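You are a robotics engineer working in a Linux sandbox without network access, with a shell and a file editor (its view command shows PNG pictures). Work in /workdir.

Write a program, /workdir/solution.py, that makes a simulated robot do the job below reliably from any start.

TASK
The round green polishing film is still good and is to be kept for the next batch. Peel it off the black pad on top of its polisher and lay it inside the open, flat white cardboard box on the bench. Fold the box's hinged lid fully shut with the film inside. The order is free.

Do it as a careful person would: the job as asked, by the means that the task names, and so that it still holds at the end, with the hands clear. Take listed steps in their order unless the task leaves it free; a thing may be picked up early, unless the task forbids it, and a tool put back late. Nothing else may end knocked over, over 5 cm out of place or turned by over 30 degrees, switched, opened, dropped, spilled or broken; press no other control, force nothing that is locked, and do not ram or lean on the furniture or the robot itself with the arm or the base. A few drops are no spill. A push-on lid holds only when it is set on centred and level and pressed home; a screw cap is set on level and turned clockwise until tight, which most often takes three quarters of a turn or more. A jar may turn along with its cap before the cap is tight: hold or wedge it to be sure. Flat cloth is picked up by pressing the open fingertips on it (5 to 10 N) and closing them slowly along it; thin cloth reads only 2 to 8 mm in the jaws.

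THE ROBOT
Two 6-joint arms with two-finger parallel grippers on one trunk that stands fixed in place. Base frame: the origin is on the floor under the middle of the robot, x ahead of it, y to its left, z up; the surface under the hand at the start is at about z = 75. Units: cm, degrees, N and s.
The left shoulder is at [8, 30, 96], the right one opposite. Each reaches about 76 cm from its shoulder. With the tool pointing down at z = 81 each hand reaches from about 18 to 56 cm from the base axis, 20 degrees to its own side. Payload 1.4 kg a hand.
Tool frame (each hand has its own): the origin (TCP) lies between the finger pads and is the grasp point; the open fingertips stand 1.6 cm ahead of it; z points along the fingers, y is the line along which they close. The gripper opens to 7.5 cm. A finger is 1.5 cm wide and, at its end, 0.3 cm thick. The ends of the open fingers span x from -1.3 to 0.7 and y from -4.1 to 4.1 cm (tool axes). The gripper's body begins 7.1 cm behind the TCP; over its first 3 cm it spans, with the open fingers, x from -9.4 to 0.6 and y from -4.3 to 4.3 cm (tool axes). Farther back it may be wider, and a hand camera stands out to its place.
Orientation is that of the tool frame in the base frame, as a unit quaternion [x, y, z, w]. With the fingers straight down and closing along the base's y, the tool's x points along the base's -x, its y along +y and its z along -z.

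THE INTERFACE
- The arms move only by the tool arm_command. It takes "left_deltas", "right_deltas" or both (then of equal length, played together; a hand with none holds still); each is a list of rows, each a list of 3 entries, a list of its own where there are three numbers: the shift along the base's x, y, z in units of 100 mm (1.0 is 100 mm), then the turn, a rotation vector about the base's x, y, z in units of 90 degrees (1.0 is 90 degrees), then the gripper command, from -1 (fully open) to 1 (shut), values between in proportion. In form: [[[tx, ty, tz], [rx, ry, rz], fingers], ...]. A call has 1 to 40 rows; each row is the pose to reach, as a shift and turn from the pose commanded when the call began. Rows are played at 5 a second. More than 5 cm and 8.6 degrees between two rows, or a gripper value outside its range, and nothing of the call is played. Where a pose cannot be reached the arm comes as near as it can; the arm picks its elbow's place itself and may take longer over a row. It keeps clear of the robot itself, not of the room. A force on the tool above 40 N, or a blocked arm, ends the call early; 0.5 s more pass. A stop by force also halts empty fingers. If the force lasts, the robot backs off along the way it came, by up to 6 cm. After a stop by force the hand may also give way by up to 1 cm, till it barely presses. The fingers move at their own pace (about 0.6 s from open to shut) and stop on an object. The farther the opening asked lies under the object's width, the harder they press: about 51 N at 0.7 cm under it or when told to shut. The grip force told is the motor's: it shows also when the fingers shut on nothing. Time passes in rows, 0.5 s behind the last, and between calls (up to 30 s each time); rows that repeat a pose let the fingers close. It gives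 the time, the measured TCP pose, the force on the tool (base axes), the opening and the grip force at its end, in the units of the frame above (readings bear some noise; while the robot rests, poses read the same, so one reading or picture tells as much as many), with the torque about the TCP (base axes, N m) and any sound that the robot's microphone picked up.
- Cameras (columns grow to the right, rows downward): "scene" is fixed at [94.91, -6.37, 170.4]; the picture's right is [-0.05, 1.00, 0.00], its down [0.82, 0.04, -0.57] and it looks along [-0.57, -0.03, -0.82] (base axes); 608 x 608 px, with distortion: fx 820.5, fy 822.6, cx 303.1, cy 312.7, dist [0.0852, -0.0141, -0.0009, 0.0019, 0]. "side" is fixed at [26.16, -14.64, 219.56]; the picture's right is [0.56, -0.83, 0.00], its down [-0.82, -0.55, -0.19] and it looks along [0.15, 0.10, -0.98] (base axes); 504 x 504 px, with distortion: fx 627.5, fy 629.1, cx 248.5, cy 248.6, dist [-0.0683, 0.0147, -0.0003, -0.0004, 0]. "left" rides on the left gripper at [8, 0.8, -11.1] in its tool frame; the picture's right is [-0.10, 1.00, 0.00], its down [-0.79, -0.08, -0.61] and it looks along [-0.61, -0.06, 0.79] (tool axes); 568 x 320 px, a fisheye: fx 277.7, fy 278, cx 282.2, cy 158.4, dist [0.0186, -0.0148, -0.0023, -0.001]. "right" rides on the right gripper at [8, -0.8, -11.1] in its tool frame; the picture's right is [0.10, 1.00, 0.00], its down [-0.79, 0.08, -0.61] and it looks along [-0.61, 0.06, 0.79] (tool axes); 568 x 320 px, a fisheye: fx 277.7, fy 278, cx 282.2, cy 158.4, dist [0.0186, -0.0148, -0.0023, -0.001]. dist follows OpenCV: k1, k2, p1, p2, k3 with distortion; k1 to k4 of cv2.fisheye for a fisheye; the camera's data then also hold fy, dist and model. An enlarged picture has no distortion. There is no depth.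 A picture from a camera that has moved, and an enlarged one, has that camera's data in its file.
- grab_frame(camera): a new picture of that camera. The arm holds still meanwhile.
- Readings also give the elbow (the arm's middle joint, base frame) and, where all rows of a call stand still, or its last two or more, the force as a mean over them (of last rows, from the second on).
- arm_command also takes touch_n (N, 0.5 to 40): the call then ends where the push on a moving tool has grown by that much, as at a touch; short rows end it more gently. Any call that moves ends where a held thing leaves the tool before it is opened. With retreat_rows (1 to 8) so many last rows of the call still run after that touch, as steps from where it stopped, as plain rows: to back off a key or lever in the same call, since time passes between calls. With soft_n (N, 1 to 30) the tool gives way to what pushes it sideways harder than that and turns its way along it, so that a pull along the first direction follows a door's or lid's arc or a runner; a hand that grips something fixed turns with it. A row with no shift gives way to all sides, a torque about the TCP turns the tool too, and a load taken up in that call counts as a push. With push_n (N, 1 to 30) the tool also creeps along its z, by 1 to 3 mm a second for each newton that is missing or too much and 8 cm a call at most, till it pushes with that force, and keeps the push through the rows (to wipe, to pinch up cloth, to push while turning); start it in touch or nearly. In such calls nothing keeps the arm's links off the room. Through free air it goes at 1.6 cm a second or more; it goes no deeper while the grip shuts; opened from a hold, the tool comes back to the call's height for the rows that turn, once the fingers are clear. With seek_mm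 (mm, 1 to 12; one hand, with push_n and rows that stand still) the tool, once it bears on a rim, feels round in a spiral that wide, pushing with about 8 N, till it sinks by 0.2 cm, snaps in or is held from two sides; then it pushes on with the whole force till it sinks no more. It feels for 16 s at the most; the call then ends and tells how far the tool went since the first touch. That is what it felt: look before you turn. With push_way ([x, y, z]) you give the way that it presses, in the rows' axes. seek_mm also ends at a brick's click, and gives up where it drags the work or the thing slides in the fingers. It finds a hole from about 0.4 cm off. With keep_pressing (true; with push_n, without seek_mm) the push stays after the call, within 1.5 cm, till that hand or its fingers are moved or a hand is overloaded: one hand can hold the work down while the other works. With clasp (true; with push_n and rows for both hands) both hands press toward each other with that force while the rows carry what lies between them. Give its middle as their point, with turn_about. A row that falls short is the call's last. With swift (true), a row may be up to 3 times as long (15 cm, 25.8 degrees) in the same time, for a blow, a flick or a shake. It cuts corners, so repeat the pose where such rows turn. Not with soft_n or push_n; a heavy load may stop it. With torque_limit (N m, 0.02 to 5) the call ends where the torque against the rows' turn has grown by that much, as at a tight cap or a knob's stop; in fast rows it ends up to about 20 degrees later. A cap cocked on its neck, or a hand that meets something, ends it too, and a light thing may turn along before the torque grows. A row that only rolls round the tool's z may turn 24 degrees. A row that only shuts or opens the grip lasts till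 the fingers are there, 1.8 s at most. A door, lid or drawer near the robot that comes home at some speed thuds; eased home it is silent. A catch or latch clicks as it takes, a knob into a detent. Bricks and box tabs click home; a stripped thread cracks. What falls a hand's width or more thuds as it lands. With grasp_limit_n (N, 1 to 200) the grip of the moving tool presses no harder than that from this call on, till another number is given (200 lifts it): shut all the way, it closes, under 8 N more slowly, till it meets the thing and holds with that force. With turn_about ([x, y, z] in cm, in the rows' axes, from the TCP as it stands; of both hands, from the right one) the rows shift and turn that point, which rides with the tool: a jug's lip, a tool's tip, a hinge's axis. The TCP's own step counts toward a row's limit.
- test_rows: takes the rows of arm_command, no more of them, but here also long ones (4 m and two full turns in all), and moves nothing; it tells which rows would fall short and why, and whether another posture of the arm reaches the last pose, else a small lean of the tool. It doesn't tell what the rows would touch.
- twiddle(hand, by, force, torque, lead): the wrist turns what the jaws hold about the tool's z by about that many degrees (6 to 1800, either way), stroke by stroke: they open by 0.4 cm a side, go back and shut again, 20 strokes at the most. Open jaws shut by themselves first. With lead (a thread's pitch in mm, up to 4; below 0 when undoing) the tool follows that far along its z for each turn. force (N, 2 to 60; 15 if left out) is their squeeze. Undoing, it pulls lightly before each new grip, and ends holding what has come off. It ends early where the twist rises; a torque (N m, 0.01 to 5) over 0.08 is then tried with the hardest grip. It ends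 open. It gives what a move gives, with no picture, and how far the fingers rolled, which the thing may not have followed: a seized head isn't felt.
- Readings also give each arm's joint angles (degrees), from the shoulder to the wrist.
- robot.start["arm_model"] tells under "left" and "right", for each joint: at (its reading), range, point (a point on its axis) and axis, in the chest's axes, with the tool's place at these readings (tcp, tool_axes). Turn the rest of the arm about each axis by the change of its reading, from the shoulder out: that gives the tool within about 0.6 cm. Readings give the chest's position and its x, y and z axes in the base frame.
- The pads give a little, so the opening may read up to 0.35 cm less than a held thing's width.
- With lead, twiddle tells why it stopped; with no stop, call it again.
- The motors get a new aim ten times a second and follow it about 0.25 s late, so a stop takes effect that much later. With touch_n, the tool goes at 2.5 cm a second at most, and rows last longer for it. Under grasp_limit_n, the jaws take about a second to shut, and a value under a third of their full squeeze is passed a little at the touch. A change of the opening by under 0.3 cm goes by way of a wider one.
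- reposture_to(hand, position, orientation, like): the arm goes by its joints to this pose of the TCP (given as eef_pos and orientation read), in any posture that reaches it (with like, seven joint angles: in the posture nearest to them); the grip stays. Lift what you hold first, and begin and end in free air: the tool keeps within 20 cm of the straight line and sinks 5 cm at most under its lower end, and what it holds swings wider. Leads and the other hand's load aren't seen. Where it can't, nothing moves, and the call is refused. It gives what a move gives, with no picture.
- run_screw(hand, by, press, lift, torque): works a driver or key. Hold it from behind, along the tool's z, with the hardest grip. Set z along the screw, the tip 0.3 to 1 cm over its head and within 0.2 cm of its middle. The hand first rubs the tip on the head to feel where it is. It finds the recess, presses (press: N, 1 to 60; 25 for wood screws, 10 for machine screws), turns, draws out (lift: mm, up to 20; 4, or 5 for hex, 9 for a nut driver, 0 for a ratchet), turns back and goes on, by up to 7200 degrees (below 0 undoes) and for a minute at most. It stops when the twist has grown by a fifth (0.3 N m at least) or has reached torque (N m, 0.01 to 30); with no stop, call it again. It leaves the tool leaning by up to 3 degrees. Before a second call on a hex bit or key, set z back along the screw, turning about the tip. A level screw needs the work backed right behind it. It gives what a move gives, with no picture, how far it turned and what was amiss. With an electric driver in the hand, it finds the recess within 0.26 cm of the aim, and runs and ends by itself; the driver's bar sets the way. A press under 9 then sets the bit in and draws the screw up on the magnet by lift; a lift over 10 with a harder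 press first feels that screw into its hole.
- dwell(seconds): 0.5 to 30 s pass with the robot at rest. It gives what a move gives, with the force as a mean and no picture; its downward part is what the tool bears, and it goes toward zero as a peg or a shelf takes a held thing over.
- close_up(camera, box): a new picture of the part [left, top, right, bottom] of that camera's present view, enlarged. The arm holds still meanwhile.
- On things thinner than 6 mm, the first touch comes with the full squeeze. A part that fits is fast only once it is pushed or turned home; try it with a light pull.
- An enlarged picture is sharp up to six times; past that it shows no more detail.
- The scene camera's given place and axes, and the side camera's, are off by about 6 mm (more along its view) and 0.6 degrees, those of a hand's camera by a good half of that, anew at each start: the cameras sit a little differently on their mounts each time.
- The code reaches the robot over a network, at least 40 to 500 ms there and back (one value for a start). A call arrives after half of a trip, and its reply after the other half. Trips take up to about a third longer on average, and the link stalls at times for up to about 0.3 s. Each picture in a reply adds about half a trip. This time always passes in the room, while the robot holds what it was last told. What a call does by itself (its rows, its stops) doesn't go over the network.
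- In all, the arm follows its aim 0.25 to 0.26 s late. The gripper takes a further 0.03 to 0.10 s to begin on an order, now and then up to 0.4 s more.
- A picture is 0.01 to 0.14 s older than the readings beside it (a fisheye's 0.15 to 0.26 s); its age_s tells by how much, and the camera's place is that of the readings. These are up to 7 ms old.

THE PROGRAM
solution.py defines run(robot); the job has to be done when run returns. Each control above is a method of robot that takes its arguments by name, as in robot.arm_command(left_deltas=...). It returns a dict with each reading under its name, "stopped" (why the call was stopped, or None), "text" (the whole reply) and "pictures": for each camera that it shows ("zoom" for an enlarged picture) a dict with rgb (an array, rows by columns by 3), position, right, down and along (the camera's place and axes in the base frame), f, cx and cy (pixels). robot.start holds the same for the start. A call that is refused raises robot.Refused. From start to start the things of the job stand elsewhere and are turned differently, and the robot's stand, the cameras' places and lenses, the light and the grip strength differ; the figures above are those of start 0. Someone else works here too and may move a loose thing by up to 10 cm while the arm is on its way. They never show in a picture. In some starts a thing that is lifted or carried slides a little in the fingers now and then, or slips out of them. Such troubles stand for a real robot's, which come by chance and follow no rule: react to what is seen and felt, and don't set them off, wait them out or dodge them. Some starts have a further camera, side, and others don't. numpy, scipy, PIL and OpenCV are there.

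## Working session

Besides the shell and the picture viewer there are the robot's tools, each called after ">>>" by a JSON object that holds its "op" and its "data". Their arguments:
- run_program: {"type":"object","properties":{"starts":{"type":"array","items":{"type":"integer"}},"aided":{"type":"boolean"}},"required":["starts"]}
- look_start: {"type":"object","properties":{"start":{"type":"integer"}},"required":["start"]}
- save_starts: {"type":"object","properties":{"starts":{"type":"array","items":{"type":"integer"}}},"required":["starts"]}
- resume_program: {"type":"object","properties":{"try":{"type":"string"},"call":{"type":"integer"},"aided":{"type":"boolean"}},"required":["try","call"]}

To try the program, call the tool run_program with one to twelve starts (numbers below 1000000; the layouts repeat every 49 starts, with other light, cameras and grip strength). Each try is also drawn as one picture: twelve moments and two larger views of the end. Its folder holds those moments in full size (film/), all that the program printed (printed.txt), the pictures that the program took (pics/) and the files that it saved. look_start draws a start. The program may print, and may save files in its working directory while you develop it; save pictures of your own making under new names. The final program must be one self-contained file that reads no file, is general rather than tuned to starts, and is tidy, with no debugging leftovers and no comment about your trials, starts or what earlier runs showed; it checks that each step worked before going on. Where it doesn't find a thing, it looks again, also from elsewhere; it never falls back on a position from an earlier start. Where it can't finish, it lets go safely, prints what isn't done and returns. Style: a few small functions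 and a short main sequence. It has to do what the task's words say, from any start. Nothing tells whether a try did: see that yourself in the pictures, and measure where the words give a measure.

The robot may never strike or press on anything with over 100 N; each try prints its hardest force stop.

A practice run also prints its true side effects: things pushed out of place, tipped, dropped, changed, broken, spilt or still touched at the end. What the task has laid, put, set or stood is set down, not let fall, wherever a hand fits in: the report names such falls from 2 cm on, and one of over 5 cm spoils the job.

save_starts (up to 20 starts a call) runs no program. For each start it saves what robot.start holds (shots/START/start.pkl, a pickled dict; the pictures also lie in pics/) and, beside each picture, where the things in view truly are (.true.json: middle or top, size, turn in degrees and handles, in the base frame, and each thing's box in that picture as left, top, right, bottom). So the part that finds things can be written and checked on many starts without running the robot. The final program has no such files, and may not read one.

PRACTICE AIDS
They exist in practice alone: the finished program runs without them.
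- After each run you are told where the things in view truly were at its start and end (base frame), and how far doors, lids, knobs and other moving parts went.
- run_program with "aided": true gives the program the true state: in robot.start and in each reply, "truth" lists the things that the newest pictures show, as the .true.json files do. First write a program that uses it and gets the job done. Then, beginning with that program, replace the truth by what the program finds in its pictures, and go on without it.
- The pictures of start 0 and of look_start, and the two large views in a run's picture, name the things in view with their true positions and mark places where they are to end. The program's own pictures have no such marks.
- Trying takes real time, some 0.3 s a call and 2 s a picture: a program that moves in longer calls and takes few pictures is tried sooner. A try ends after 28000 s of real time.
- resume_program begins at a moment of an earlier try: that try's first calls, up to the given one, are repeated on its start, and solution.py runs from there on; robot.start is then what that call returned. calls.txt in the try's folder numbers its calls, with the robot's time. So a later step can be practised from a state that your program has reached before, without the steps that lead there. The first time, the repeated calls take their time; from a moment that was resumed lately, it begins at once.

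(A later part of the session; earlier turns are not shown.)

```bash
cd /workdir && cat solution.py | sed -n 470,930p
```

```text
    def grip(self, opening):
        self.opening = opening
        self.play([self.aim] * 5)

    def picture(self):
        return self.robot.grab_frame(camera=self.name)['pictures'][self.name]

    def view(self, points=None):
        """What the hand's camera sees, enlarged to the given points if any."""
        error = self.pose.carry(self.mount).carry(self.reading.inverse())
        view = View(self.picture(), error)
        if points is None:
            return view
        pixels, size = view.pixels(points).reshape(-1, 2), np.array(view.grey.shape[::-1])
        box = [*np.clip(pixels.min(0), 0, size - 40), *np.clip(pixels.max(0), 40, size)]
        reply = self.robot.close_up(camera=self.name, box=[int(edge) for edge in box])
        return View(reply['pictures']['zoom'], error)

    def learn(self, seen, place, doubts):
        """Refit the offsets so that all things seen lie level and at their known places.

        `doubts` are those of x, y, z and the tilt. Gives the thing just seen as it then appears.
        """
        local = self.pose.inverse().carry(seen)
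        self.sightings.append((joints(self.side, self.reading), local, place, doubts))

        def misses(offsets):
            found = [np.degrees(offsets) / 3]
            for q, local, place, doubts in self.sightings:
                thing = tool_pose(self.side, q + offsets).carry(local)
                found += [(thing.p - place) / doubts[:3], np.degrees(thing.R.apply(UP)[:2]) / doubts[3]]
            return np.concatenate(found)

        self.offsets = least_squares(misses, self.offsets, loss='soft_l1', f_scale=2).x
        seen = self.pose.carry(local)
        return level(seen.p, seen.yaw)


# ---------------------------------------------------------------- finding

def rest(arm):
    arm.swing(Frame(arm.base + 18 * way(5 * arm.side) + 105 * UP, tool(5 * arm.side, 25, 0)))


def withdraw(arm):
    """Leave the start pose, which may be close to things: up, then back and inward."""
    arm.move(Frame(arm.aim.p + [-1.5, 0, 5], tool(0, 10, 0)))
    arm.opening = 0
    arm.move(Frame([24, 22 * arm.side, 102], tool(0, 15, 0)), step=2)
    rest(arm)


def look_out(arm, heading):
    """Go above everything on the bench, with the camera facing along the heading."""
    arm.swing(Frame(arm.base + 36 * way(heading) + 113 * UP, tool(heading, 62, 90 * arm.side)))


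def look_down(arm, spot):
    reach = min(np.linalg.norm((spot - arm.base)[:2]) + 2, 45)
    heading = arm.radial(spot) + arm.side * np.degrees(9 / reach)
    arm.swing(Frame(arm.base + reach * way(heading) + 104 * UP, tool(heading, 38, 90 * arm.side)))


def overviews(robot, arms):
    for camera in ('side', 'scene'):
        if camera in robot.start['pictures']:
            yield View(robot.grab_frame(camera=camera)['pictures'][camera])
    for arm in arms:
        for inward in (15, 40):
            look_out(arm, -inward * arm.side)
            yield arm.view()
        rest(arm)


def find_pad(robot, arms):
    """The middle of the pad under the green film, turned as its polisher is."""
    ahead = level([60, 0, BENCH_Z + PAD_HIGH])
    for view in overviews(robot, arms):
        film = find_film(view, ahead, 60, [0], 1, clarity=0.45)
        if film:
            sight = film.p - view.eye
            pad = view.eye + sight * (ahead.p - view.eye)[2] / sight[2]
            plates = find_squares(view, level(pad, bearing(pad)).out(PLATE), 1.6, PLATE_HALF,
                                  bearing(pad) + np.arange(-45, 45, 1.5), 0.5)
            return level(pad, plates[0].yaw)
    raise GiveUp('the green film was not found')


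def find_mount(arm):
    """Learn how the hand's camera sits on its mount."""
    views = [View(arm.picture())]
    for inward in (35, 15):
        look_out(arm, -inward * arm.side)
        views.append(View(arm.picture()))
    fingers, clear = fit_fingers(views, arm.reading)
    if clear.mean() > 0.5:
        arm.mount = fingers.inverse()


def sight_film(arm, near, span):
    """The film, measured in a close-up, if it lies within `span` of `near`."""
    view = arm.view(grid(near, 8 + span / 2, 8 + span / 2))
    return find_film(view, level(near.p), span, np.linspace(-span, span, 13), span / 3)


def look_at_pad(arm, pad):
    heading = arm.radial(pad.p)
    for back, high in ((17, 12), (19, 18), (23, 12)):
        arm.swing(Frame(pad.p - back * way(heading) + high * UP,
                        tool(heading + 12 * arm.side, 62, 90 * arm.side)))
        film = sight_film(arm, pad, 6)
        if film:
            return film
    raise GiveUp('the film is not seen on its pad')


def sight_box(arm, near, span):
    """The box, if it stands within `span` of `near`, and the close-up that shows it."""
    view = arm.view(grid(near, 8 + span, 8 + span))
    rims = find_squares(view, near.out(RIM_HIGH * UP), span, RIM_HALF, near.yaw + np.arange(-6, 7, 3), 0.6)
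    box, clear = fit_box(view, rims[0].shifted(-RIM_HIGH * UP))
    return box if clear.mean() > 0.4 else None, view


def on_bench(arm, box):
    far = max(np.linalg.norm(box.p - arm.pose.p) / 15, 1)
    return arm.learn(box, BENCH_Z * UP, [np.inf, np.inf, 0.25 * far, 0.7 * far**2])


def find_box(arm, pad):
    """Look down on the bench before the polisher, from place to place, for the box and its lid."""
    for aside in (0, 10, -10, 20, -20):
        spot = pad.out([-29, aside * arm.side, 0]) * [1, 1, 0] + (BENCH_Z + RIM_HIGH) * UP
        look_down(arm, spot)
        rims = find_squares(arm.view(), spot, 20, RIM_HALF, range(0, 90, 3), 0.6)
        box, view = sight_box(arm, rims[0].shifted(-RIM_HIGH * UP), 3)
        if box:
            turned = [Frame(box.p, box.R * turn('z', angle)) for angle in (0, 90, 180, 270)]
            votes = [lid_vote(view, box) for box in turned]
            if max(votes) > max(-0.1, sorted(votes)[-2] + 0.3):
                return on_bench(arm, turned[np.argmax(votes)])
    raise GiveUp('the open box was not found')


def calibrate(arm, pad):
    """Learn the arm's errors from the box and the film; gives the pad as this arm finds it."""
    find_mount(arm)
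    find_box(arm, pad)
    look_out(arm, arm.radial(pad.p))
    seen = look_at_pad(arm, pad)
    under = level(seen.p, pad.yaw).out(PLATE)
    to_middle = find_tray(arm.view(), under) - under
    doubts = [0.9, 0.9, 0.9, 0.4]
    if np.linalg.norm(to_middle) > 1.5:        # the film has been moved on its pad
        seen, doubts = seen.shifted(to_middle), [5, 5, 0.9, 0.6]
    return level(arm.learn(seen, pad.p, doubts).p, pad.yaw)


# ---------------------------------------------------------------- peeling

def tip_at(point, R):
    return Frame(point - R.apply(TIP), R)


def stroke_options(pad, film, goal):
    """Ways for a fingertip to come down on the film and draw it toward a goal, staying on the pad."""
    middle, inward, options = np.array([*film.p[:2], pad.p[2]]), way(bearing(pad.p - goal)), []
    for skew, tilt, ahead in product(range(-30, 31, 15), (66, 72, 77, 82), (-2, 0, 1, 2, 3.3, 4.5, 5.5)):
        track = np.linspace(middle, goal, 50) + ahead * way(bearing(goal - middle))
        on_pad = np.linalg.norm(track - pad.p, axis=1) < PAD_R - 0.45
        if on_pad[:15].all():
            R = tool(bearing(inward) + skew, tilt, 0)
            touch, end = (tip_at(spot - R.apply([0.7, 0, 0]), R) for spot in track[on_pad][[0, -1]])
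            penalty = abs(skew) / 60 + abs(tilt - 70) / 10 + abs(ahead - 1.5) / 8 + np.mean(~on_pad)
            options.append((penalty, [touch.shifted(8 * UP - 7 * inward),
                                      touch.shifted(3 * UP - 2 * inward), touch, end]))
    return options


def choose_gap(arm, pad):
    """A place for the film's middle at which its edge stands out between two of the posts."""
    def cost(face, aslant):
        goal = pad.out(OVERHANG * way(face + aslant))
        return cheapest(arm, stroke_options(pad, pad, goal), obstacles(pad))[0] + abs(aslant) / 50

    face, aslant = min(product((90, 180, 270), (-15, 0, 15)), key=lambda gap: cost(*gap))
    return pad.out(OVERHANG * way(face + aslant))


def film_clings(arm):
    """Whether a broad patch of green shows round the raised fingertips."""
    view = arm.view()
    green = view.sample(view.green, grid(arm.pose.carry(level(TIP)), 4, 0.1)[:60])
    return ndimage.binary_opening(green > np.nanmedian(view.green) + 10, np.ones((4, 4))).mean() > 0.065


def free_fingers(arm, touch):
    """If the film has caught on a fingertip, open the jaws; failing that, pin it with each in turn."""
    for rock in (0, 15, 15, 15):
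        if not film_clings(arm):
            return
        arm.grip(3)
        if rock:
            arm.move(touch.shifted(4 * UP), touch.shifted(0.3 * UP), step=0.3)
            arm.press(1.5)
            arm.move(*[Frame(arm.aim.p, touch.R * turn('z', roll)) for roll in (rock, -rock, 0)])
            arm.move(touch.shifted(4 * UP), step=0.5)
        arm.grip(0)


def slide_film(arm, pad):
    """Stroke the film until its edge stands out far enough over the pad's rim; gives the film."""
    goal, lead, left = choose_gap(arm, pad), 1.3, np.inf
    for _ in range(12):
        film = look_at_pad(arm, pad)
        before, left = left, np.linalg.norm((goal - film.p)[:2])
        if left < 1.5:
            return film
        if abs(left - before) < 0.3:
            lead = min(lead + 0.3, 2.2)
        clear, near, touch, end = choose(arm, stroke_options(pad, film, goal), obstacles(pad))
        arm.swing(clear)
        arm.move(near, touch.shifted(1.5 * UP))
        arm.move(touch.shifted(0.3 * UP), step=0.3)
        arm.press(lead)
        arm.drag(end.p)
        arm.move(end.shifted(4 * UP), step=0.5)
        free_fingers(arm, touch)
        arm.move(clear)
    raise GiveUp('the film does not slide on its pad')


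def plan_pinch(arm, pad, film):
    """Poses that bring the open jaws over and under the edge that stands out."""
    inward, options = bearing(pad.p - film.p), []
    for skew, tilt, roll in product(range(-30, 31, 15), (66, 72, 78), (90, -90)):
        ahead = way(inward + skew)
        pinch = tip_at(film.p - 4.9 * ahead + 0.15 * UP, tool(inward + skew, tilt, roll * arm.side))
        options.append((abs(skew) / 30 + abs(tilt - 72) / 12 + (roll < 0),
                        [pinch.shifted(up * UP - back * ahead)
                         for up, back in ((10, 8), (4, 4.5), (0, 3), (0, 0))]))
    return choose(arm, options, obstacles(pad), JAWS_AJAR)


def peel_film(arm, pad):
    """Pinch the film's edge and lift it off; gives where its middle lay, and that in the tool frame."""
    for droop in (0, 0.4, 0.8, 0):
        film = slide_film(arm, pad)
        clear, near, before, pinch = plan_pinch(arm, pad, film)
        arm.swing(clear)
        arm.move(near)
        shift = (sight_film(arm, level(film.p), 2) or film).p - film.p - droop * UP
        arm.opening = JAWS_AJAR
        arm.settle(before.shifted(shift))
        if arm.settle(pinch.shifted(shift)) > 0.6:
            arm.move(before.shifted(shift))
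        arm.grip(0)
        held = arm.pose.into(film.p + shift)
        arm.move(arm.aim.shifted(4 * UP), step=0.5)
        arm.move(clear)
        if arm.holds:
            return film.p + shift, held
    raise GiveUp('the film could not be pinched')


# ---------------------------------------------------------------- laying

def plan_lay(arm, held, place, blocks):
    """Poses, in the frame of the place, that land the film's free edge and unroll it from there."""
    free = np.linalg.norm(held[1:]) - TIP[2] + FILM_R
    chord, rolled, options = free - 0.7, 90 * np.sign(joints(arm.side, arm.aim)[5]), []
    for heading, tilt, roll in product(range(0, 360, 15), range(0, 71, 10), (90, -90)):
        slope, R = np.radians(90 - tilt), tool(heading, tilt, roll)
        stages = [(4.8 - (chord + back) * np.cos(slope), chord * np.sin(slope) + up)
                  for back, up in ((0, 8), (0, 2), (2, 0))]
        stages += [(6.55 - free + radius * (slope - np.sin(slope)), max(radius * (1 - np.cos(slope)), 1.6))
                   for radius in (chord / slope, 3.5)]
        poses = [tip_at(along * way(heading) + (FLOOR + high) * UP - R.apply([held[0], 0, 0]), R)
                 for along, high in stages]
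        options.append((abs(tilt - 40) / 25 + abs((heading + 45) % 90 - 45) / 60 + 1.5 * (roll != rolled),
                        [place.carry(pose) for pose in poses]))
    return [place.inverse().carry(pose) for pose in choose(arm, options, blocks, JAWS_AJAR)]


def let_go(arm, clear):
    arm.grip(JAWS_AJAR)
    arm.move(arm.aim.shifted(arm.aim.R.apply(-3.5 * UP)), step=0.4)
    arm.move(clear)
    arm.grip(0)


def lay_film(arm, pad, held):
    """Unroll the film into the box, which is sighted anew at each stage; gives the box."""
    look_out(arm, arm.radial(pad.p))
    box, may_have_moved = find_box(arm, pad), True
    for _ in range(4):
        above, *path = plan_lay(arm, held, box, obstacles(pad) + lid_blocks(box))
        arm.swing(box.carry(above))
        for pose in path:
            arm.settle(box.carry(pose))
            if not arm.holds:
                raise GiveUp('the film slipped out of the fingers')
            seen, _ = sight_box(arm, box, 3)
            if seen:
                box = on_bench(arm, seen)
            elif may_have_moved:
                break
        else:
            arm.settle(box.carry(path[-1]))
            let_go(arm, box.carry(path[0]))
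            return box
        arm.move(box.carry(above))
        before, box = box, find_box(arm, pad)
        may_have_moved = np.linalg.norm(box.p - before.p) > 2
    raise GiveUp('the box could not be kept in sight')


def put_back(arm, pad, held, spot):
    place = level(spot - FLOOR * UP, bearing(pad.p - spot))
    above, *path = [place.carry(pose) for pose in plan_lay(arm, held, place, obstacles(pad))]
    arm.move(arm.pose.shifted(6 * UP))
    look_out(arm, arm.radial(pad.p))
    arm.swing(above)
    arm.move(*path, step=0.5)
    let_go(arm, above)


def sight_filled_box(arm, near, span):
    """The box and where the film's middle lies in it, if both are seen."""
    box, view = sight_box(arm, near, span)
    film = box and find_film(view, box, 8, [FLOOR], 0.5)
    return (box, box.into(film.p) * [1, 1, 0]) if film else (None, None)


def draw_film(arm, spot, shift):
    """Set a fingertip on the film at a spot and draw it along."""
    above = arm.aim
    arm.move(tip_at(spot + 1.5 * UP, above.R))
    arm.move(arm.aim.shifted(-1.5 * UP), step=0.3)
    arm.press(1.2)
    arm.drag(arm.pose.p + shift)
    arm.move(arm.pose.shifted(2 * UP), step=0.5)
    arm.move(above)


def centre_film(arm, pad, held, box):
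    """See that the film lies within the walls, and draw it there if it does not; gives the box."""
    for _ in range(5):
        seen, offset = sight_filled_box(arm, box, 3)
        if not seen:
            box = find_box(arm, pad)
            arm.swing(box.carry(plan_lay(arm, held, box, obstacles(pad) + lid_blocks(box))[0]))
            continue
        box = on_bench(arm, seen)
        if np.abs(offset).max() < SLACK:
            return box
        draw_film(arm, box.out(offset / 2 + FLOOR * UP), -box.R.apply(offset))
    raise GiveUp('the film is not seen to lie flat in the box')


# ---------------------------------------------------------------- folding

def fold_options(arm, pad, box):
    """Ways for a fingertip to get behind the lid, swing it over, and lead it down by its middle.

    The finger must be rising steeply when it meets the lid, or it pushes the light box along.
    """
    hand, lid, blocks = np.vstack([hand_points(0), FINGER_END]), lid_blocks(box), obstacles(pad)
    options, best_lean = [], tool(box.yaw + 180, 25, 0).apply(UP)
    for (behind, low), aside in product(((9.7, 8.9), (11.5, 7), (13.5, 5.5)), (0, -5, 5)):
        arc = [*product((118, 105, 92, 79, 66, 53, 66), [aside]), *product(range(66, 0, -13), [0])]
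        tips = [box.out(HINGE + [behind, aside, low])]
        tips += [lid_frame(box, angle).out([12.6, y, 0]) for angle, y in arc]
        for heading, tilt, roll in product(range(0, 360, 30), (25, 35, 50), range(-90, 91, 45)):
            R = tool(box.yaw + heading, tilt, roll)
            poses, along = [Frame(p, R) for p in tips - R.apply(TIP)], R.apply(UP)
            entry = [poses[0].shifted(4 * UP - 9 * along), poses[0].shifted(-6 * along), poses[0]]
            room = min(clearance(np.vstack([pose.out(hand) for pose in entry]), lid),
                       clearance(poses[0].out(FINGER_END), blocks))
            penalty = 3 * np.linalg.norm(along - best_lean) + abs(aside) / 5 - abs(roll) / 90
            options.append((penalty + cramp(room), [*entry, *poses[1:], poses[-1].shifted(7 * UP)]))
    return options


def fold_lid(arm, pad, box):
    above, near, start, *arc, clear = choose(arm, fold_options(arm, pad, box), obstacles(pad))
    arm.swing(above)
    arm.move(near, start)
    arm.move(*arc, step=0.55)
    arm.press(1.5)
    arm.move(clear, step=0.5)


def lid_is_shut(arm, box):
    """Whether the lid lies level at the height of the walls, with no green showing round it."""
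    look_down(arm, box.p)
    view = arm.view(grid(box, 11, 11))
    tops = find_squares(view, box.out(RIM_HIGH * UP), 5, LID_HALF, box.yaw + np.arange(-15, 16, 3), 0.4)
    lid, clear = fit_shut_lid(view, tops[0])
    green = view.sample(view.green, grid(tops[0], 8, 0.25))
    return (clear.mean() > 0.5 and lid.R.apply(UP)[2] > np.cos(np.radians(4))
            and np.mean(green > np.nanmedian(green) + 20) < 0.005)


def follow_box(arm, pad, box):
    """The filled box as it now stands; the film in it makes up for walls that are hard to see."""
    seen, offset = sight_filled_box(arm, box, 5)
    if not seen:
        return find_box(arm, pad)
    return on_bench(arm, seen.shifted(seen.R.apply(offset - np.clip(offset, -SLACK, SLACK))))


def shut_lid(arm, other, pad, box):
    """Fold the lid with whichever arm stands better for it, until it is seen to be shut."""
    arm.move(arm.aim.shifted(6 * UP))
    look_down(arm, box.p)
    own, others = (cheapest(each, fold_options(each, pad, box), obstacles(pad))[0] for each in (arm, other))
    if others + 1 < own:
        rest(arm)
        arm = other
        find_mount(arm)
        look_down(arm, box.p)
    box = follow_box(arm, pad, box)
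    for _ in range(3):
        fold_lid(arm, pad, box)
        if lid_is_shut(arm, box):
            return
        with suppress(GiveUp):                 # a lid that is partly shut hides the box
            box = follow_box(arm, pad, box)
    raise GiveUp('the lid does not stay shut')


def run(robot):
    arms = [Arm(robot, 1), Arm(robot, -1)]
    undone = 'the film is not in the box and the lid is not shut'
    try:
        for arm in arms:
            withdraw(arm)
        pad = find_pad(robot, arms)
        arm, other = arms if pad.p[1] > 0 else arms[::-1]
        pad = calibrate(arm, pad)
        spot, held = peel_film(arm, pad)
        try:
            box = lay_film(arm, pad, held)
        finally:
            if arm.holds:
                put_back(arm, pad, held, spot)
        box = centre_film(arm, pad, held, box)
        undone = 'the lid is not shut'
        shut_lid(arm, other, pad, box)
        print('Done: the film lies in the box and the lid is shut.')
    except (GiveUp, robot.Refused) as trouble:
        print(f'Not done: {undone} ({trouble}).')
        with suppress(GiveUp, robot.Refused):
            for arm in arms:
                arm.move(arm.pose.shifted(5 * UP))
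```

```bash
cd /workdir; ls; ls tries 2>/dev/null | tail -20
```

```text
dev
pics
runs
shots
solution.py
start0
```

```bash
cd /workdir/dev/p && cat z_dbg.py z_opt.py x_many2.py x_stop.py; cat t_strokes_all.py
```

```text
# ---- development hooks
import inspect, traceback
np.set_printoptions(precision=2,suppress=True,linewidth=200)
def log(*a):
    with open('log.txt','a') as f: print(*a,file=f)
TRUTH={}; NCALL=[0]
def tru():
    f,b,l=(TRUTH.get(n) for n in ('polishing film','lapping film box','film box lid'))
    s=''
    if f: s+=' film %s top %s'%(f['centre'],f['top_z'])
    if b: s+=' box %s yaw %s tilt %s'%(b['centre'],b['yaw'],b['tilt'])
    if l and b: s+=' hinge %.0f lid %s'%(bearing(np.array(l['pivot'])-b['centre']),l['now'])
    if f and l and b and f['centre'][2]<80: s+=' inbox %s'%level(b['centre'],bearing(np.array(l['pivot'])-b['centre'])).into(np.array(f['centre']))
    return s and 'TRUE'+s
def _hook(robot):
    for t in robot.start.get('truth',[]): TRUTH.setdefault(t['name'],t)
    for n in ('arm_command','grab_frame','close_up','dwell'):
        def wrap(fn,n):
            def f(**k):
                o=fn(**k); NCALL[0]+=1
                for t in o.get('truth',[]) or []:
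                    if t['name'] in ('polishing film','lapping film box','film box lid'): TRUTH[t['name']]=t
                if n=='arm_command':
                    extra=[l for l in o['text'].split('\n') if not l.startswith(('left_','right_','t:','chest','right joints','left joints','stopped','truth'))]
                    if extra or o['stopped']: log('   !!',o['stopped'],extra)
                return o
            return f
        setattr(robot,n,wrap(getattr(robot,n),n))
_read=Arm.read
def _r(s,o):
    _read(s,o); s.o=o
Arm.read=_r
_play=Arm.play
def _p(s,poses,**k):
    try: _play(s,poses,**k)
    finally:
        o=s.o; st=[f for f in inspect.stack()[1:] if f.function not in ('move','swing','grip','_p','play')]
        fr=st[1] if st[0].function in ('settle','press','drag') else st[0]
        cl=min(clearance(p.out(hand_points(s.opening)),obstacles(PADS[-1])) for p in poses) if PADS else 9; el=min(np.degrees(joints(s.side,p)[2]-s.offsets[2]) for p in poses)
        log('#%d %s:%d%s'%(NCALL[0],fr.function,fr.lineno,'+'*(fr is not st[0])),s.name[0],'t',o['t'],'cmd',poses[-1].p,'lag',s.pose.p-poses[-1].p,'dR',(s.pose.R*poses[-1].R.inv()).as_rotvec(degrees=True).round(1),'w',s.width,'F',np.array(o[s.name+'_wrist_force']),'cl %.1f el %.0f'%(cl,el))
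        if any(k in SRC(fr) for k in SHOTS): snap(s)
Arm.play=_p
SHOTS=[]; PADS=[]
def SRC(fr): return (fr.code_context or [''])[0]
def snap(s):
    s.robot.grab_frame(camera=s.name); v=SCENE[0]; X=s.pose.out(TIP*2); u,w=v.pixels(X); Q=12*v.focal[0]/np.linalg.norm(X-v.eye)
    s.robot.close_up(camera='scene',box=[int(max(0,u-Q)),int(max(0,w-Q)),int(min(608,u+Q)),int(min(608,w+Q))]); log('      snap',tru())
SCENE=[]
def show(x):
    if isinstance(x,Frame): return '<%s yaw %.1f tilt %s>'%(x.p,x.yaw,np.degrees(x.R.apply(UP)[:2]).round(1))
    if isinstance(x,View): return 'view'
    if isinstance(x,tuple): return ' '.join(show(y) for y in x)
    if isinstance(x,np.ndarray) and x.size>8: return 'clear %.2f %s'%(x.mean(),x[:len(x)//4*4].reshape(4,-1).mean(1))
    if isinstance(x,(float,np.floating)): return '%.2f'%x
    return str(x)
STEPS=('slide_film','peel_film','lay_film','fold_lid','centre_film','find_box','shut_lid')
def fl(f): return [f.p.tolist(),f.R.as_quat().tolist()]
def unfl(x): return Frame(x[0],Rot.from_quat(x[1]))
def dump(name,a):
    import json; s=a[0]
    with open('states.txt','a') as f: print(json.dumps(dict(call=NCALL[0],name=name,side=s.side,opening=s.opening,offsets=s.offsets.tolist(),mount=fl(s.mount),sent=fl(s.sent),sightings=[[q.tolist(),fl(l),np.array(p).tolist(),[min(x,1e9) for x in d]] for q,l,p,d in s.sightings],args=[fl(x) if isinstance(x,Frame) else x.tolist() for x in a[1:] if isinstance(x,(Frame,np.ndarray))])),file=f)
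def undump(robot,d):
    s=Arm(robot,d['side']); s.opening=d['opening']; s.offsets=np.array(d['offsets']); s.mount=unfl(d['mount']); s.sent=unfl(d['sent'])
    s.sightings=[(np.array(q),unfl(l),np.array(p),dd) for q,l,p,dd in d['sightings']]; return s,[unfl(x) if len(x)==2 else np.array(x) for x in d['args']]
def _trace(name,truth=False):
    fn=globals()[name]
    def f(*a,**k):
        if a and isinstance(a[0],Arm) and name in STEPS: dump(name,a)
        r=fn(*a,**k); log('   #%d %s ->'%(NCALL[0],name),show(r),tru() if truth else '')
        if name in ('find_pad','calibrate'): PADS.append(r)
        return r
    globals()[name]=f
for _n in ('find_tray','fit_box','fit_shut_lid','find_film','lid_vote','find_disc','fit_fingers','film_clings'): _trace(_n)
for _n in ('find_pad','find_box','slide_film','peel_film','lay_film','sight_filled_box','follow_box','draw_film','fold_lid','sight_film','on_bench','lid_is_shut','centre_film','calibrate'):
    if _n in globals(): _trace(_n,True)
_fo=fit_outline
def fit_outline(view,image,*a):
    r=_fo(view,image,*a)
    if image is view.filmy: log('   fit_film ->',show(r))
    return r
_bo=ndimage.binary_opening
def _bo2(*a):
    r=_bo(*a); log('   cling score %.3f'%r.mean(),tru()); return r
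ndimage.binary_opening=_bo2
_learn=Arm.learn
def _l(s,*a):
    r=_learn(s,*a); log('   offsets',np.degrees(s.offsets).round(1)); return r
Arm.learn=_l
_choose=choose
def choose(arm,options,blocks,opening=0.0):
    r=_choose(arm,options,blocks,opening); pen=[o[0] for o in options if o[1] is r][0]
    z=r[0].R.apply(UP)
    log('   choose pen %.2f reach %.1f clear %.1f heading %.0f tilt %.0f q %s'%(pen,min(spare_reach(joints(arm.side,p)-arm.offsets) for p in r),clearance(np.vstack([p.out(hand_points(opening)) for p in r]),blocks),bearing(z),np.degrees(np.arccos(-z[2])),np.degrees(joints(arm.side,r[0])).round()))
    return r
_run=run
def run(robot):
    _hook(robot); log(tru())
    if 'scene' in robot.start['pictures']: SCENE.append(View(robot.start['pictures']['scene']))
    try: _run(robot)
    except Exception: log(traceback.format_exc()); print(traceback.format_exc().strip().split('\n')[-1])
    log('END',tru())
SHOTS=[]
SHOTS=[]
CORNER=TIP+[.7,0,0]
SETS=[(72,1.5),(77,1.5),(72,1.3),(77,1.8)]
def film_now(arm):
    arm.robot.grab_frame(camera='scene'); f=TRUTH['polishing film']; return np.array(f['centre']),f['top_z']
def keep(arm,tag):
    import pickle
    pic=arm.picture(); pickle.dump((pic,fl(arm.reading),fl(arm.mount)),open('hand_%s_%d.pkl'%(tag,NCALL[0]),'wb'))
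def rock(arm,low,angle):
    up=arm.aim
    arm.move(low,step=.3); arm.grip(2.5); arm.press(1.5)
    arm.move(*[Frame(arm.aim.p,up.R*turn('z',a)) for a in (angle,-angle,0)])
    arm.move(up,step=.5); arm.grip(0)
def stroke(arm,pad,start,shift,tilt,lead,tag):
    R=tool(pad.yaw,tilt,0); touch=tip_at(start-R.apply([.7,0,0]),R)
    arm.move(touch.shifted(3*UP),touch.shifted(1.5*UP)); arm.move(touch.shifted(.3*UP),step=.3); arm.press(lead)
    arm.drag(touch.p+shift)
    arm.move(touch.shifted(shift+3*UP),step=.5)
    if tag=='out': return
    c,top=film_now(arm); log('EXP',tag,tilt,lead,c,top,'CLING'*int(c[2]>102.3))
    if c[2]>102.3:
        keep(arm,'snag3'); up=arm.aim; low=touch.shifted(shift+.3*UP)
        for kind in ('open','open',15,-15,15,-15):
            if kind=='open':
                arm.grip(5); arm.grip(0)
            else:
                r=R*turn('z',kind); arm.grip(1.0)
                arm.move(Frame(low.p+.2*UP,r),step=.3); arm.press(1.6); arm.grip(2.5); arm.grip(4)
                arm.move(Frame(up.p,r),up,step=.3); arm.grip(0)
            c,top=film_now(arm); log('EXP rem',kind,c,top,'FREE' if c[2]<102.3 else 'still')
            if c[2]<102.3: keep(arm,'free3'); break
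            keep(arm,'snag3')
        else: raise GiveUp('stuck')
    elif tag=='first':
        keep(arm,'free3'); arm.move(touch.shifted(shift+5*UP),step=.5); keep(arm,'free5')
    return c
def peel_film(arm,pad):
    home,_=film_now(arm); out=-way(pad.yaw); R=tool(pad.yaw,72,0)
    arm.swing(tip_at(pad.p+10*out+9*UP,R)); arm.move(tip_at(pad.p+5*out+4*UP,R)); c=home
    c=stroke(arm,pad,pad.p+3*out,3*out,72,1.4,'first')
    for i in range(48):
        off=(c-home)*[1,1,0]
        if np.linalg.norm(off)>5.5: raise GiveUp('off')
        if off@out<1.5:
            stroke(arm,pad,pad.p+3*out,3*out,72,1.4,'out'); off=off+2.5*out
        c=stroke(arm,pad,pad.p+5.8*out,-off*min(1.0,3.3/np.linalg.norm(off)),*SETS[i%4],'in')
    raise GiveUp('end of experiment')
SHOTS=[]
def lay_film(arm,pad,held):
    print('pinched'); arm.opening=1e-3; raise GiveUp('end of experiment')
import glob,re,numpy as np
def vec(s): return np.array([float(x) for x in s.split()])
rows=[]
for f in sorted(glob.glob('/workdir/runs/0*/log.txt')):
    run=f.split('/')[3]
    if run[:3] not in ('032','038','040','047','048','063','062'): continue
    L=open(f).read().split('\n'); film=None; cur=None
    for l in L:
        m=re.search(r'sight_film -> <\[([^\]]*)\]',l)
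        if 'sight_film ->' in l:
            p=vec(m.group(1)) if m else None
            if cur and cur['mv']:
                cur['after']=p; rows.append(cur)
            cur=None
            film=p if p is not None else film
        m=re.search(r'choose pen.*reach (\S+) clear (\S+) heading (\S+) tilt (\S+)',l)
        if m: cur=dict(run=run,film=film,tilt=float(m.group(4)),head=float(m.group(3)),mv=[])
        m=re.search(r'slide_film:(\d+)(\+?) (\w) t \S+ cmd \[([^\]]*)\] lag \[([^\]]*)\] dR \[([^\]]*)\] w \S+ F \[([^\]]*)\] cl \S+ el (\S+)',l)
        if m and cur: cur['mv'].append((int(m.group(1)),m.group(2),m.group(3),vec(m.group(4)),vec(m.group(5)),vec(m.group(6)),vec(m.group(7)),float(m.group(8))))
out=[]
for r in rows:
    mv=r['mv']; 
    if len(mv)<5: continue
    drag=[i for i in range(3,len(mv)) if np.linalg.norm((mv[i][3]-mv[i-1][3])[:2])>0.1 and abs(mv[i][3][2]-mv[i-1][3][2])<.05]
    if not drag: continue
    a,b=mv[drag[0]-1],mv[drag[-1]]
    tip=np.linalg.norm(((b[3]+b[4])-(a[3]+a[4]))[:2])
    moved=np.nan if r['after'] is None else np.linalg.norm((r['after']-r['film'])[:2])
    out.append((moved/tip,'%s %s x%.0f y%.0f tilt %.0f el %.0f air %.2f nom %.2f lag0 %.2f lag1 %.2f dz %.2f dRy %.1f->%.1f xlag %.2f tip %.1f moved %.1f'%(r['run'],a[2],r['film'][0],r['film'][1],r['tilt'],a[7],mv[1][4][2],mv[2][3][2]-.3-a[3][2],a[4][2],b[4][2],(b[3]+b[4]-a[3]-a[4])[2],a[5][1],b[5][1],np.linalg.norm(b[4][:2]),tip,moved)))
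out.sort(key=lambda x:-1 if np.isnan(x[0]) else x[0])
print(len(out))
for k,s in out[:34]: print('%.2f'%k,s)
print('...')
for k,s in out[34::6]: print('%.2f'%k,s)
```

```bash
cd /workdir && ls runs | tail -40; ls runs/064_*4026*; ls runs/064_*4026*/pics | head -100; cat runs/064_*4026*/calls.txt | cut -c1-160 | head -150
```

```text
058_start2013
059_start2013
060_start2013
061_start2010
061_start2013
061_start2017
061_start2024
061_start2025
061_start2028
061_start2033
061_start2038
062_start2010
062_start2025
062_start2028
063_start3000
063_start3004
063_start3008
063_start3012
063_start3016
063_start3020
063_start3024
063_start3028
063_start3032
063_start3036
063_start3040
063_start3044
064_start4002
064_start4006
064_start4010
064_start4014
064_start4018
064_start4022
064_start4026
064_start4030
064_start4034
064_start4038
064_start4042
064_start4046
065_start4018
065_start4026
calls.txt
film
film.png
pics
printed.txt
solution.py
000_left.json
000_left.png
000_right.json
000_right.png
000_scene.json
000_scene.png
000_side.json
000_side.png
009_side.json
009_side.png
010_right.json
010_right.png
013_right.json
013_right.png
015_right.json
015_right.png
018_right.json
018_right.png
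019_right.json
019_right.png
020_zoom.json
020_zoom.png
024_right.json
024_right.png
026_zoom.json
026_zoom.png
027_right.json
027_right.png
029_right.json
029_right.png
030_zoom.json
030_zoom.png
043_right.json
043_right.png
047_right.json
047_right.png
048_zoom.json
048_zoom.png
060_right.json
060_right.png
063_right.json
063_right.png
073_right.json
073_right.png
077_right.json
077_right.png
078_zoom.json
078_zoom.png
089_right.json
089_right.png
093_right.json
093_right.png
094_zoom.json
094_zoom.png
097_right.json
097_right.png
098_zoom.json
098_zoom.png
109_right.json
109_right.png
110_zoom.json
110_zoom.png
114_right.json
114_right.png
115_zoom.json
115_zoom.png
128_right.json
128_right.png
129_zoom.json
129_zoom.png
132_right.json
132_right.png
133_zoom.json
133_zoom.png
144_right.json
144_right.png
145_zoom.json
145_zoom.png
148_right.json
148_right.png
149_zoom.json
149_zoom.png
1 1.9 s arm_command
2 4.5 s arm_command
3 8.1 s arm_command
4 9.9 s arm_command
5 12.6 s arm_command
6 16.2 s arm_command
7 16.3 s grab_frame
8 17.5 s grab_frame
9 24.1 s arm_command
10 24.3 s grab_frame
11 26.8 s arm_command
12 26.9 s grab_frame
13 31.5 s arm_command
14 31.6 s grab_frame
15 32.4 s grab_frame
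16 32.6 s close_up
17 37.2 s arm_command
18 42.2 s arm_command
19 42.3 s grab_frame
20 42.5 s close_up
21 43.0 s grab_frame
22 46.1 s arm_command
23 46.2 s grab_frame
24 46.4 s close_up
25 51.2 s arm_command
26 54.0 s arm_command
27 55.7 s arm_command
28 56.7 s arm_command
29 57.5 s arm_command
30 60.5 s arm_command
31 61.9 s arm_command
32 62.8 s arm_command
33 65.4 s arm_command
34 65.5 s grab_frame
35 67.4 s arm_command
36 71.6 s arm_command
37 71.7 s grab_frame
38 71.9 s close_up
39 76.7 s arm_command
40 79.6 s arm_command
41 81.2 s arm_command
42 82.4 s arm_command
43 85.2 s arm_command
44 86.6 s arm_command
45 87.5 s arm_command
46 89.9 s arm_command
47 90.0 s grab_frame
48 91.9 s arm_command
49 93.9 s arm_command
50 94.0 s grab_frame
51 95.9 s arm_command
52 101.0 s arm_command
53 102.2 s arm_command
54 105.2 s arm_command
55 107.7 s arm_command
56 109.5 s arm_command
57 109.6 s grab_frame
58 112.1 s arm_command
59 116.3 s arm_command
60 116.4 s grab_frame
61 116.6 s close_up
62 121.6 s arm_command
63 124.4 s arm_command
64 126.0 s arm_command
65 127.0 s arm_command
66 127.8 s arm_command
67 131.3 s arm_command
68 132.5 s arm_command
69 134.9 s arm_command
70 135.0 s grab_frame
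71 136.9 s arm_command
72 141.4 s arm_command
73 141.5 s grab_frame
74 141.7 s close_up
75 144.7 s arm_command
76 146.8 s arm_command
77 146.9 s grab_frame
78 147.0 s close_up
79 149.9 s arm_command
80 151.0 s arm_command
81 152.8 s arm_command
82 153.6 s arm_command
83 155.4 s arm_command
84 158.0 s arm_command
85 160.6 s arm_command
86 164.5 s arm_command
87 164.6 s grab_frame
88 164.8 s close_up
89 167.8 s arm_command
90 169.8 s arm_command
91 169.9 s grab_frame
92 170.1 s close_up
93 172.9 s arm_command
94 173.9 s arm_command
95 175.8 s arm_command
96 176.6 s arm_command
97 177.4 s arm_command
98 178.2 s arm_command
99 180.1 s arm_command
100 182.5 s arm_command
101 185.1 s arm_command
102 188.8 s arm_command
103 188.9 s grab_frame
104 189.1 s close_up
105 192.1 s arm_command
106 194.2 s arm_command
107 194.3 s grab_frame
108 194.5 s close_up
109 197.5 s arm_command
110 198.5 s arm_command
111 200.4 s arm_command
112 201.2 s arm_command
113 203.0 s arm_command
114 205.4 s arm_command
115 208.2 s arm_command
116 212.2 s arm_command
117 212.3 s grab_frame
118 212.5 s close_up
119 215.4 s arm_command
120 217.4 s arm_command
121 217.5 s grab_frame
122 217.7 s close_up
123 220.6 s arm_command
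124 221.6 s arm_command
125 223.4 s arm_command
126 224.3 s arm_command
127 225.1 s arm_command
128 225.9 s arm_command
129 227.7 s arm_command
130 230.1 s arm_command
131 232.8 s arm_command
132 234.4 s arm_command
133 236.0 s arm_command
```

```bash
cd /workdir && cat dev/mont.py | head -30; python3 - <<'E'
from PIL import Image
d='runs/064_start4026/pics/'
names=['030_zoom','043_right','048_zoom','060_right','063_right','073_right','078_zoom','094_zoom','098_zoom','110_zoom','115_zoom','149_zoom']
W,H=480,360
m=Image.new('RGB',(W*4,H*3))
for i,n in enumerate(names):
    im=Image.open(d+n+'.png').convert('RGB'); im.thumbnail((W,H)); m.paste(im,((i%4)*W,(i//4)*H))
m.save('dev/m.png')
E
```

```text
import sys,cv2,numpy as np
out=sys.argv[1]; ncol=int(sys.argv[2]); W=int(sys.argv[3]); fs=sys.argv[4:]
ims=[]
for f in fs:
    im=cv2.imread(f); h,w=im.shape[:2]; im=cv2.resize(im,(W,int(W*h/w)),interpolation=cv2.INTER_AREA if W<w else cv2.INTER_CUBIC)
    cv2.putText(im,f.split('/')[-1][:-4],(5,18),0,0.55,(0,0,255),2); ims.append(im)
while len(ims)%ncol: ims.append(ims[0]*0)
rows=[]
for i in range(0,len(ims),ncol):
    r=ims[i:i+ncol]; H=max(a.shape[0] for a in r)
    rows.append(np.hstack([np.pad(a,((0,H-a.shape[0]),(0,0),(0,0))) for a in r]))
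cv2.imwrite(out,np.vstack(rows))
```

View /workdir/dev/m.png

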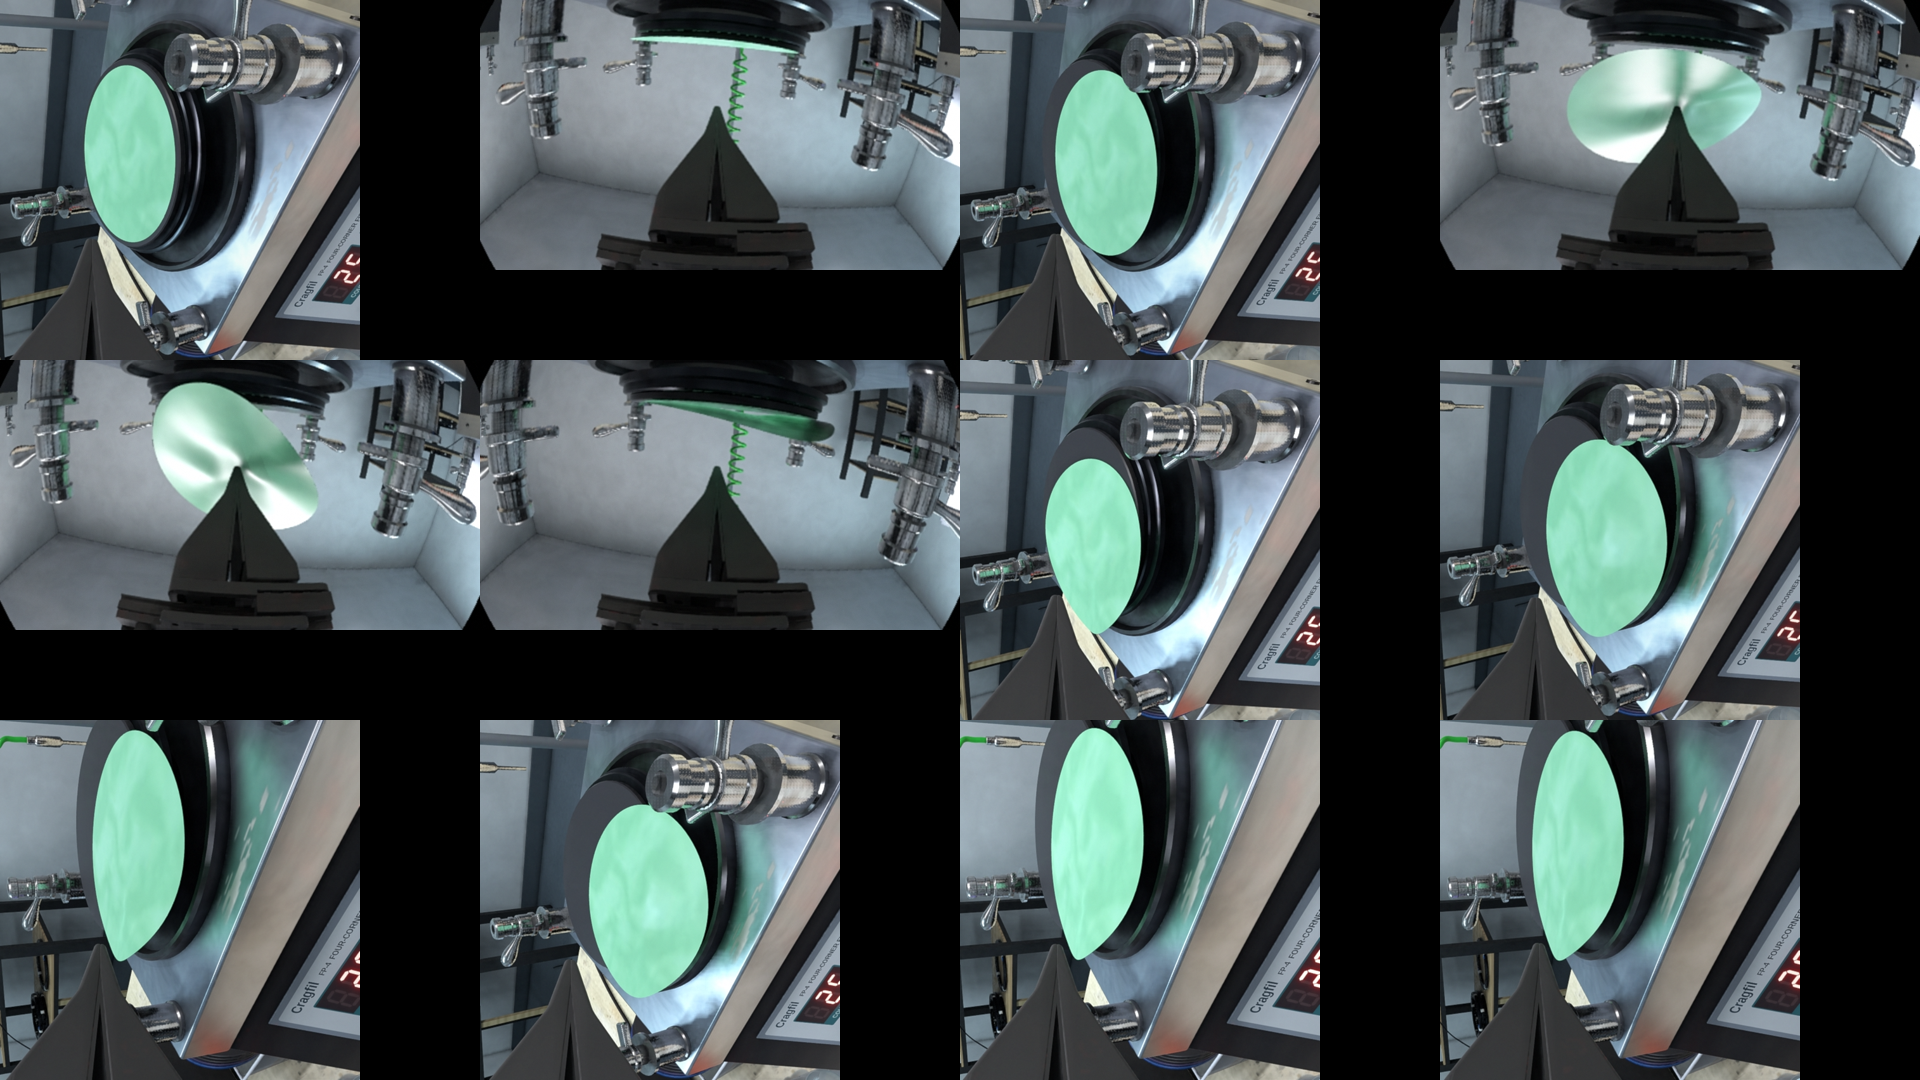

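```bash
cd /workdir && ls runs | cut -c1-3 | uniq -c | tail -22; for r in 049 050 051 052 053 054 055 056 057 061; do for d in runs/${r}_*; do [ -f $d/log.txt ] && echo "$d $(grep -c '^EXP' $d/log.txt) $(grep -c CLING $d/log.txt)"; done; done 2>/dev/null | head -70; cat dev/p/x_many.py
```

```text
      1 044
      6 045
      4 046
      3 047
     12 048
      1 049
      3 050
      1 051
      1 052
      1 053
      1 054
      6 055
      1 056
      1 057
      1 058
      1 059
      1 060
      8 061
      3 062
     12 063
     12 064
      2 065
runs/049_start2024 0 0
runs/050_start2021 74 1
runs/050_start2024 48 1
runs/050_start2038 6 1
runs/051_start2038 0 0
runs/052_start2024 0 0
runs/053_start2038 5 0
runs/054_start2038 3 0
runs/055_start2010 44 3
runs/055_start2013 7 1
runs/055_start2021 37 0
runs/055_start2038 18 1
runs/055_start2044 37 0
runs/055_start2050 37 0
runs/056_start2010 0 0
runs/057_start2013 0 0
runs/061_start2010 49 0
runs/061_start2013 50 1
runs/061_start2017 14 1
runs/061_start2024 49 1
runs/061_start2025 34 0
runs/061_start2028 38 0
runs/061_start2033 48 0
runs/061_start2038 32 1
SHOTS=[]
CORNER=TIP+[.7,0,0]
SETS=[(72,1.5),(66,1.5),(77,1.5),(72,2.1)]
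def film_now(arm):
    arm.robot.grab_frame(camera='scene'); f=TRUTH['polishing film']; return np.array(f['centre']),f['top_z']
def keep(arm,tag):
    import pickle
    pic=arm.picture(); pickle.dump((pic,fl(arm.reading),fl(arm.mount)),open('hand_%s_%d.pkl'%(tag,NCALL[0]),'wb'))
def rock(arm,low,angle):
    up=arm.aim
    arm.move(low,step=.3); arm.grip(2.5); arm.press(1.5)
    arm.move(*[Frame(arm.aim.p,up.R*turn('z',a)) for a in (angle,-angle,0)])
    arm.move(up,step=.5); arm.grip(0)
def stroke(arm,pad,start,shift,tilt,lead,tag):
    R=tool(pad.yaw,tilt,0); touch=tip_at(start-R.apply([.7,0,0]),R)
    arm.move(touch.shifted(3*UP),touch.shifted(1.5*UP)); arm.move(touch.shifted(.3*UP),step=.3); arm.press(lead)
    arm.drag(touch.p+shift)
    arm.move(touch.shifted(shift+3*UP),step=.5)
    if tag=='out': return
    c,top=film_now(arm); log('EXP',tag,tilt,lead,c,top,'CLING'*int(c[2]>102.3))
    if c[2]>102.3:
        keep(arm,'snag3'); arm.move(touch.shifted(shift+5*UP),step=.5); keep(arm,'snag5'); c,top=film_now(arm); log('EXP at5',c,top); arm.move(touch.shifted(shift+3*UP),step=.5)
        for angle in (15,15,25,25):
            rock(arm,touch.shifted(shift+.3*UP),angle); c,top=film_now(arm); log('EXP rock',angle,c,top,'FREE' if c[2]<102.3 else 'still')
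            if c[2]<102.3: keep(arm,'free3'); break
        else: raise GiveUp('stuck')
    elif tag=='first':
        keep(arm,'free3'); arm.move(touch.shifted(shift+5*UP),step=.5); keep(arm,'free5')
    return c
def peel_film(arm,pad):
    home,_=film_now(arm); out=-way(pad.yaw); R=tool(pad.yaw,72,0)
    arm.swing(tip_at(pad.p+10*out+9*UP,R)); arm.move(tip_at(pad.p+5*out+4*UP,R)); c=home
    c=stroke(arm,pad,pad.p+3*out,3*out,72,1.4,'first')
    for i in range(36):
        off=(c-home)*[1,1,0]
        if np.linalg.norm(off)>5.5: raise GiveUp('off')
        if off@out<1.5:
            stroke(arm,pad,pad.p+3*out,3*out,72,1.4,'out'); off=off+2.5*out
        c=stroke(arm,pad,pad.p+5.8*out,-off*min(1.0,3.3/np.linalg.norm(off)),*SETS[i%4],'in')
    raise GiveUp('end of experiment')
```

```bash
cd /workdir && grep -h CLING runs/0[45]*/log.txt runs/06*/log.txt | cut -c1-120 | head -40; nproc
```

```text
EXP in 72 1.3 1.2 lags 1.2 1.2 z 0.37 tip 3.2 film 3.5 3.6 tops 103.4 105.7 CLING
EXP in 72 1.3 1.2 lags 1.3 1.4 z 0.55 tip 2.9 film 3.3 3.2 tops 103.2 104.1 CLING
EXP in 72 1.3 1.2 lags 1.3 1.4 z 0.08 tip 2.6 film 2.6 2.5 tops 103.9 106.1 CLING
EXP in 72 1.5 [ 66.6   7.9 104.1] 106.7 CLING
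EXP in 77 1.5 [ 65.9   7.5 103.8] 107.3 CLING
EXP in 66 1.5 [ 66.3   8.6 105.8] 106.9 CLING
EXP in 72 1.5 [ 71.   -7.8 106.6] 108.7 CLING
EXP in 72 2.1 [ 66.4  -2.2 104.4] 105.1 CLING
EXP in 72 1.3 [ 70.9  -7.5 104.8] 106.8 CLING
EXP in 72 1.3 [ 71.9  -6.9 104.1] 106.1 CLING
EXP in 77 1.5 [ 71.9  -3.1 104.1] 106.1 CLING
EXP in 72 1.5 [ 66.   -2.2 104.6] 106.2 CLING
2
```

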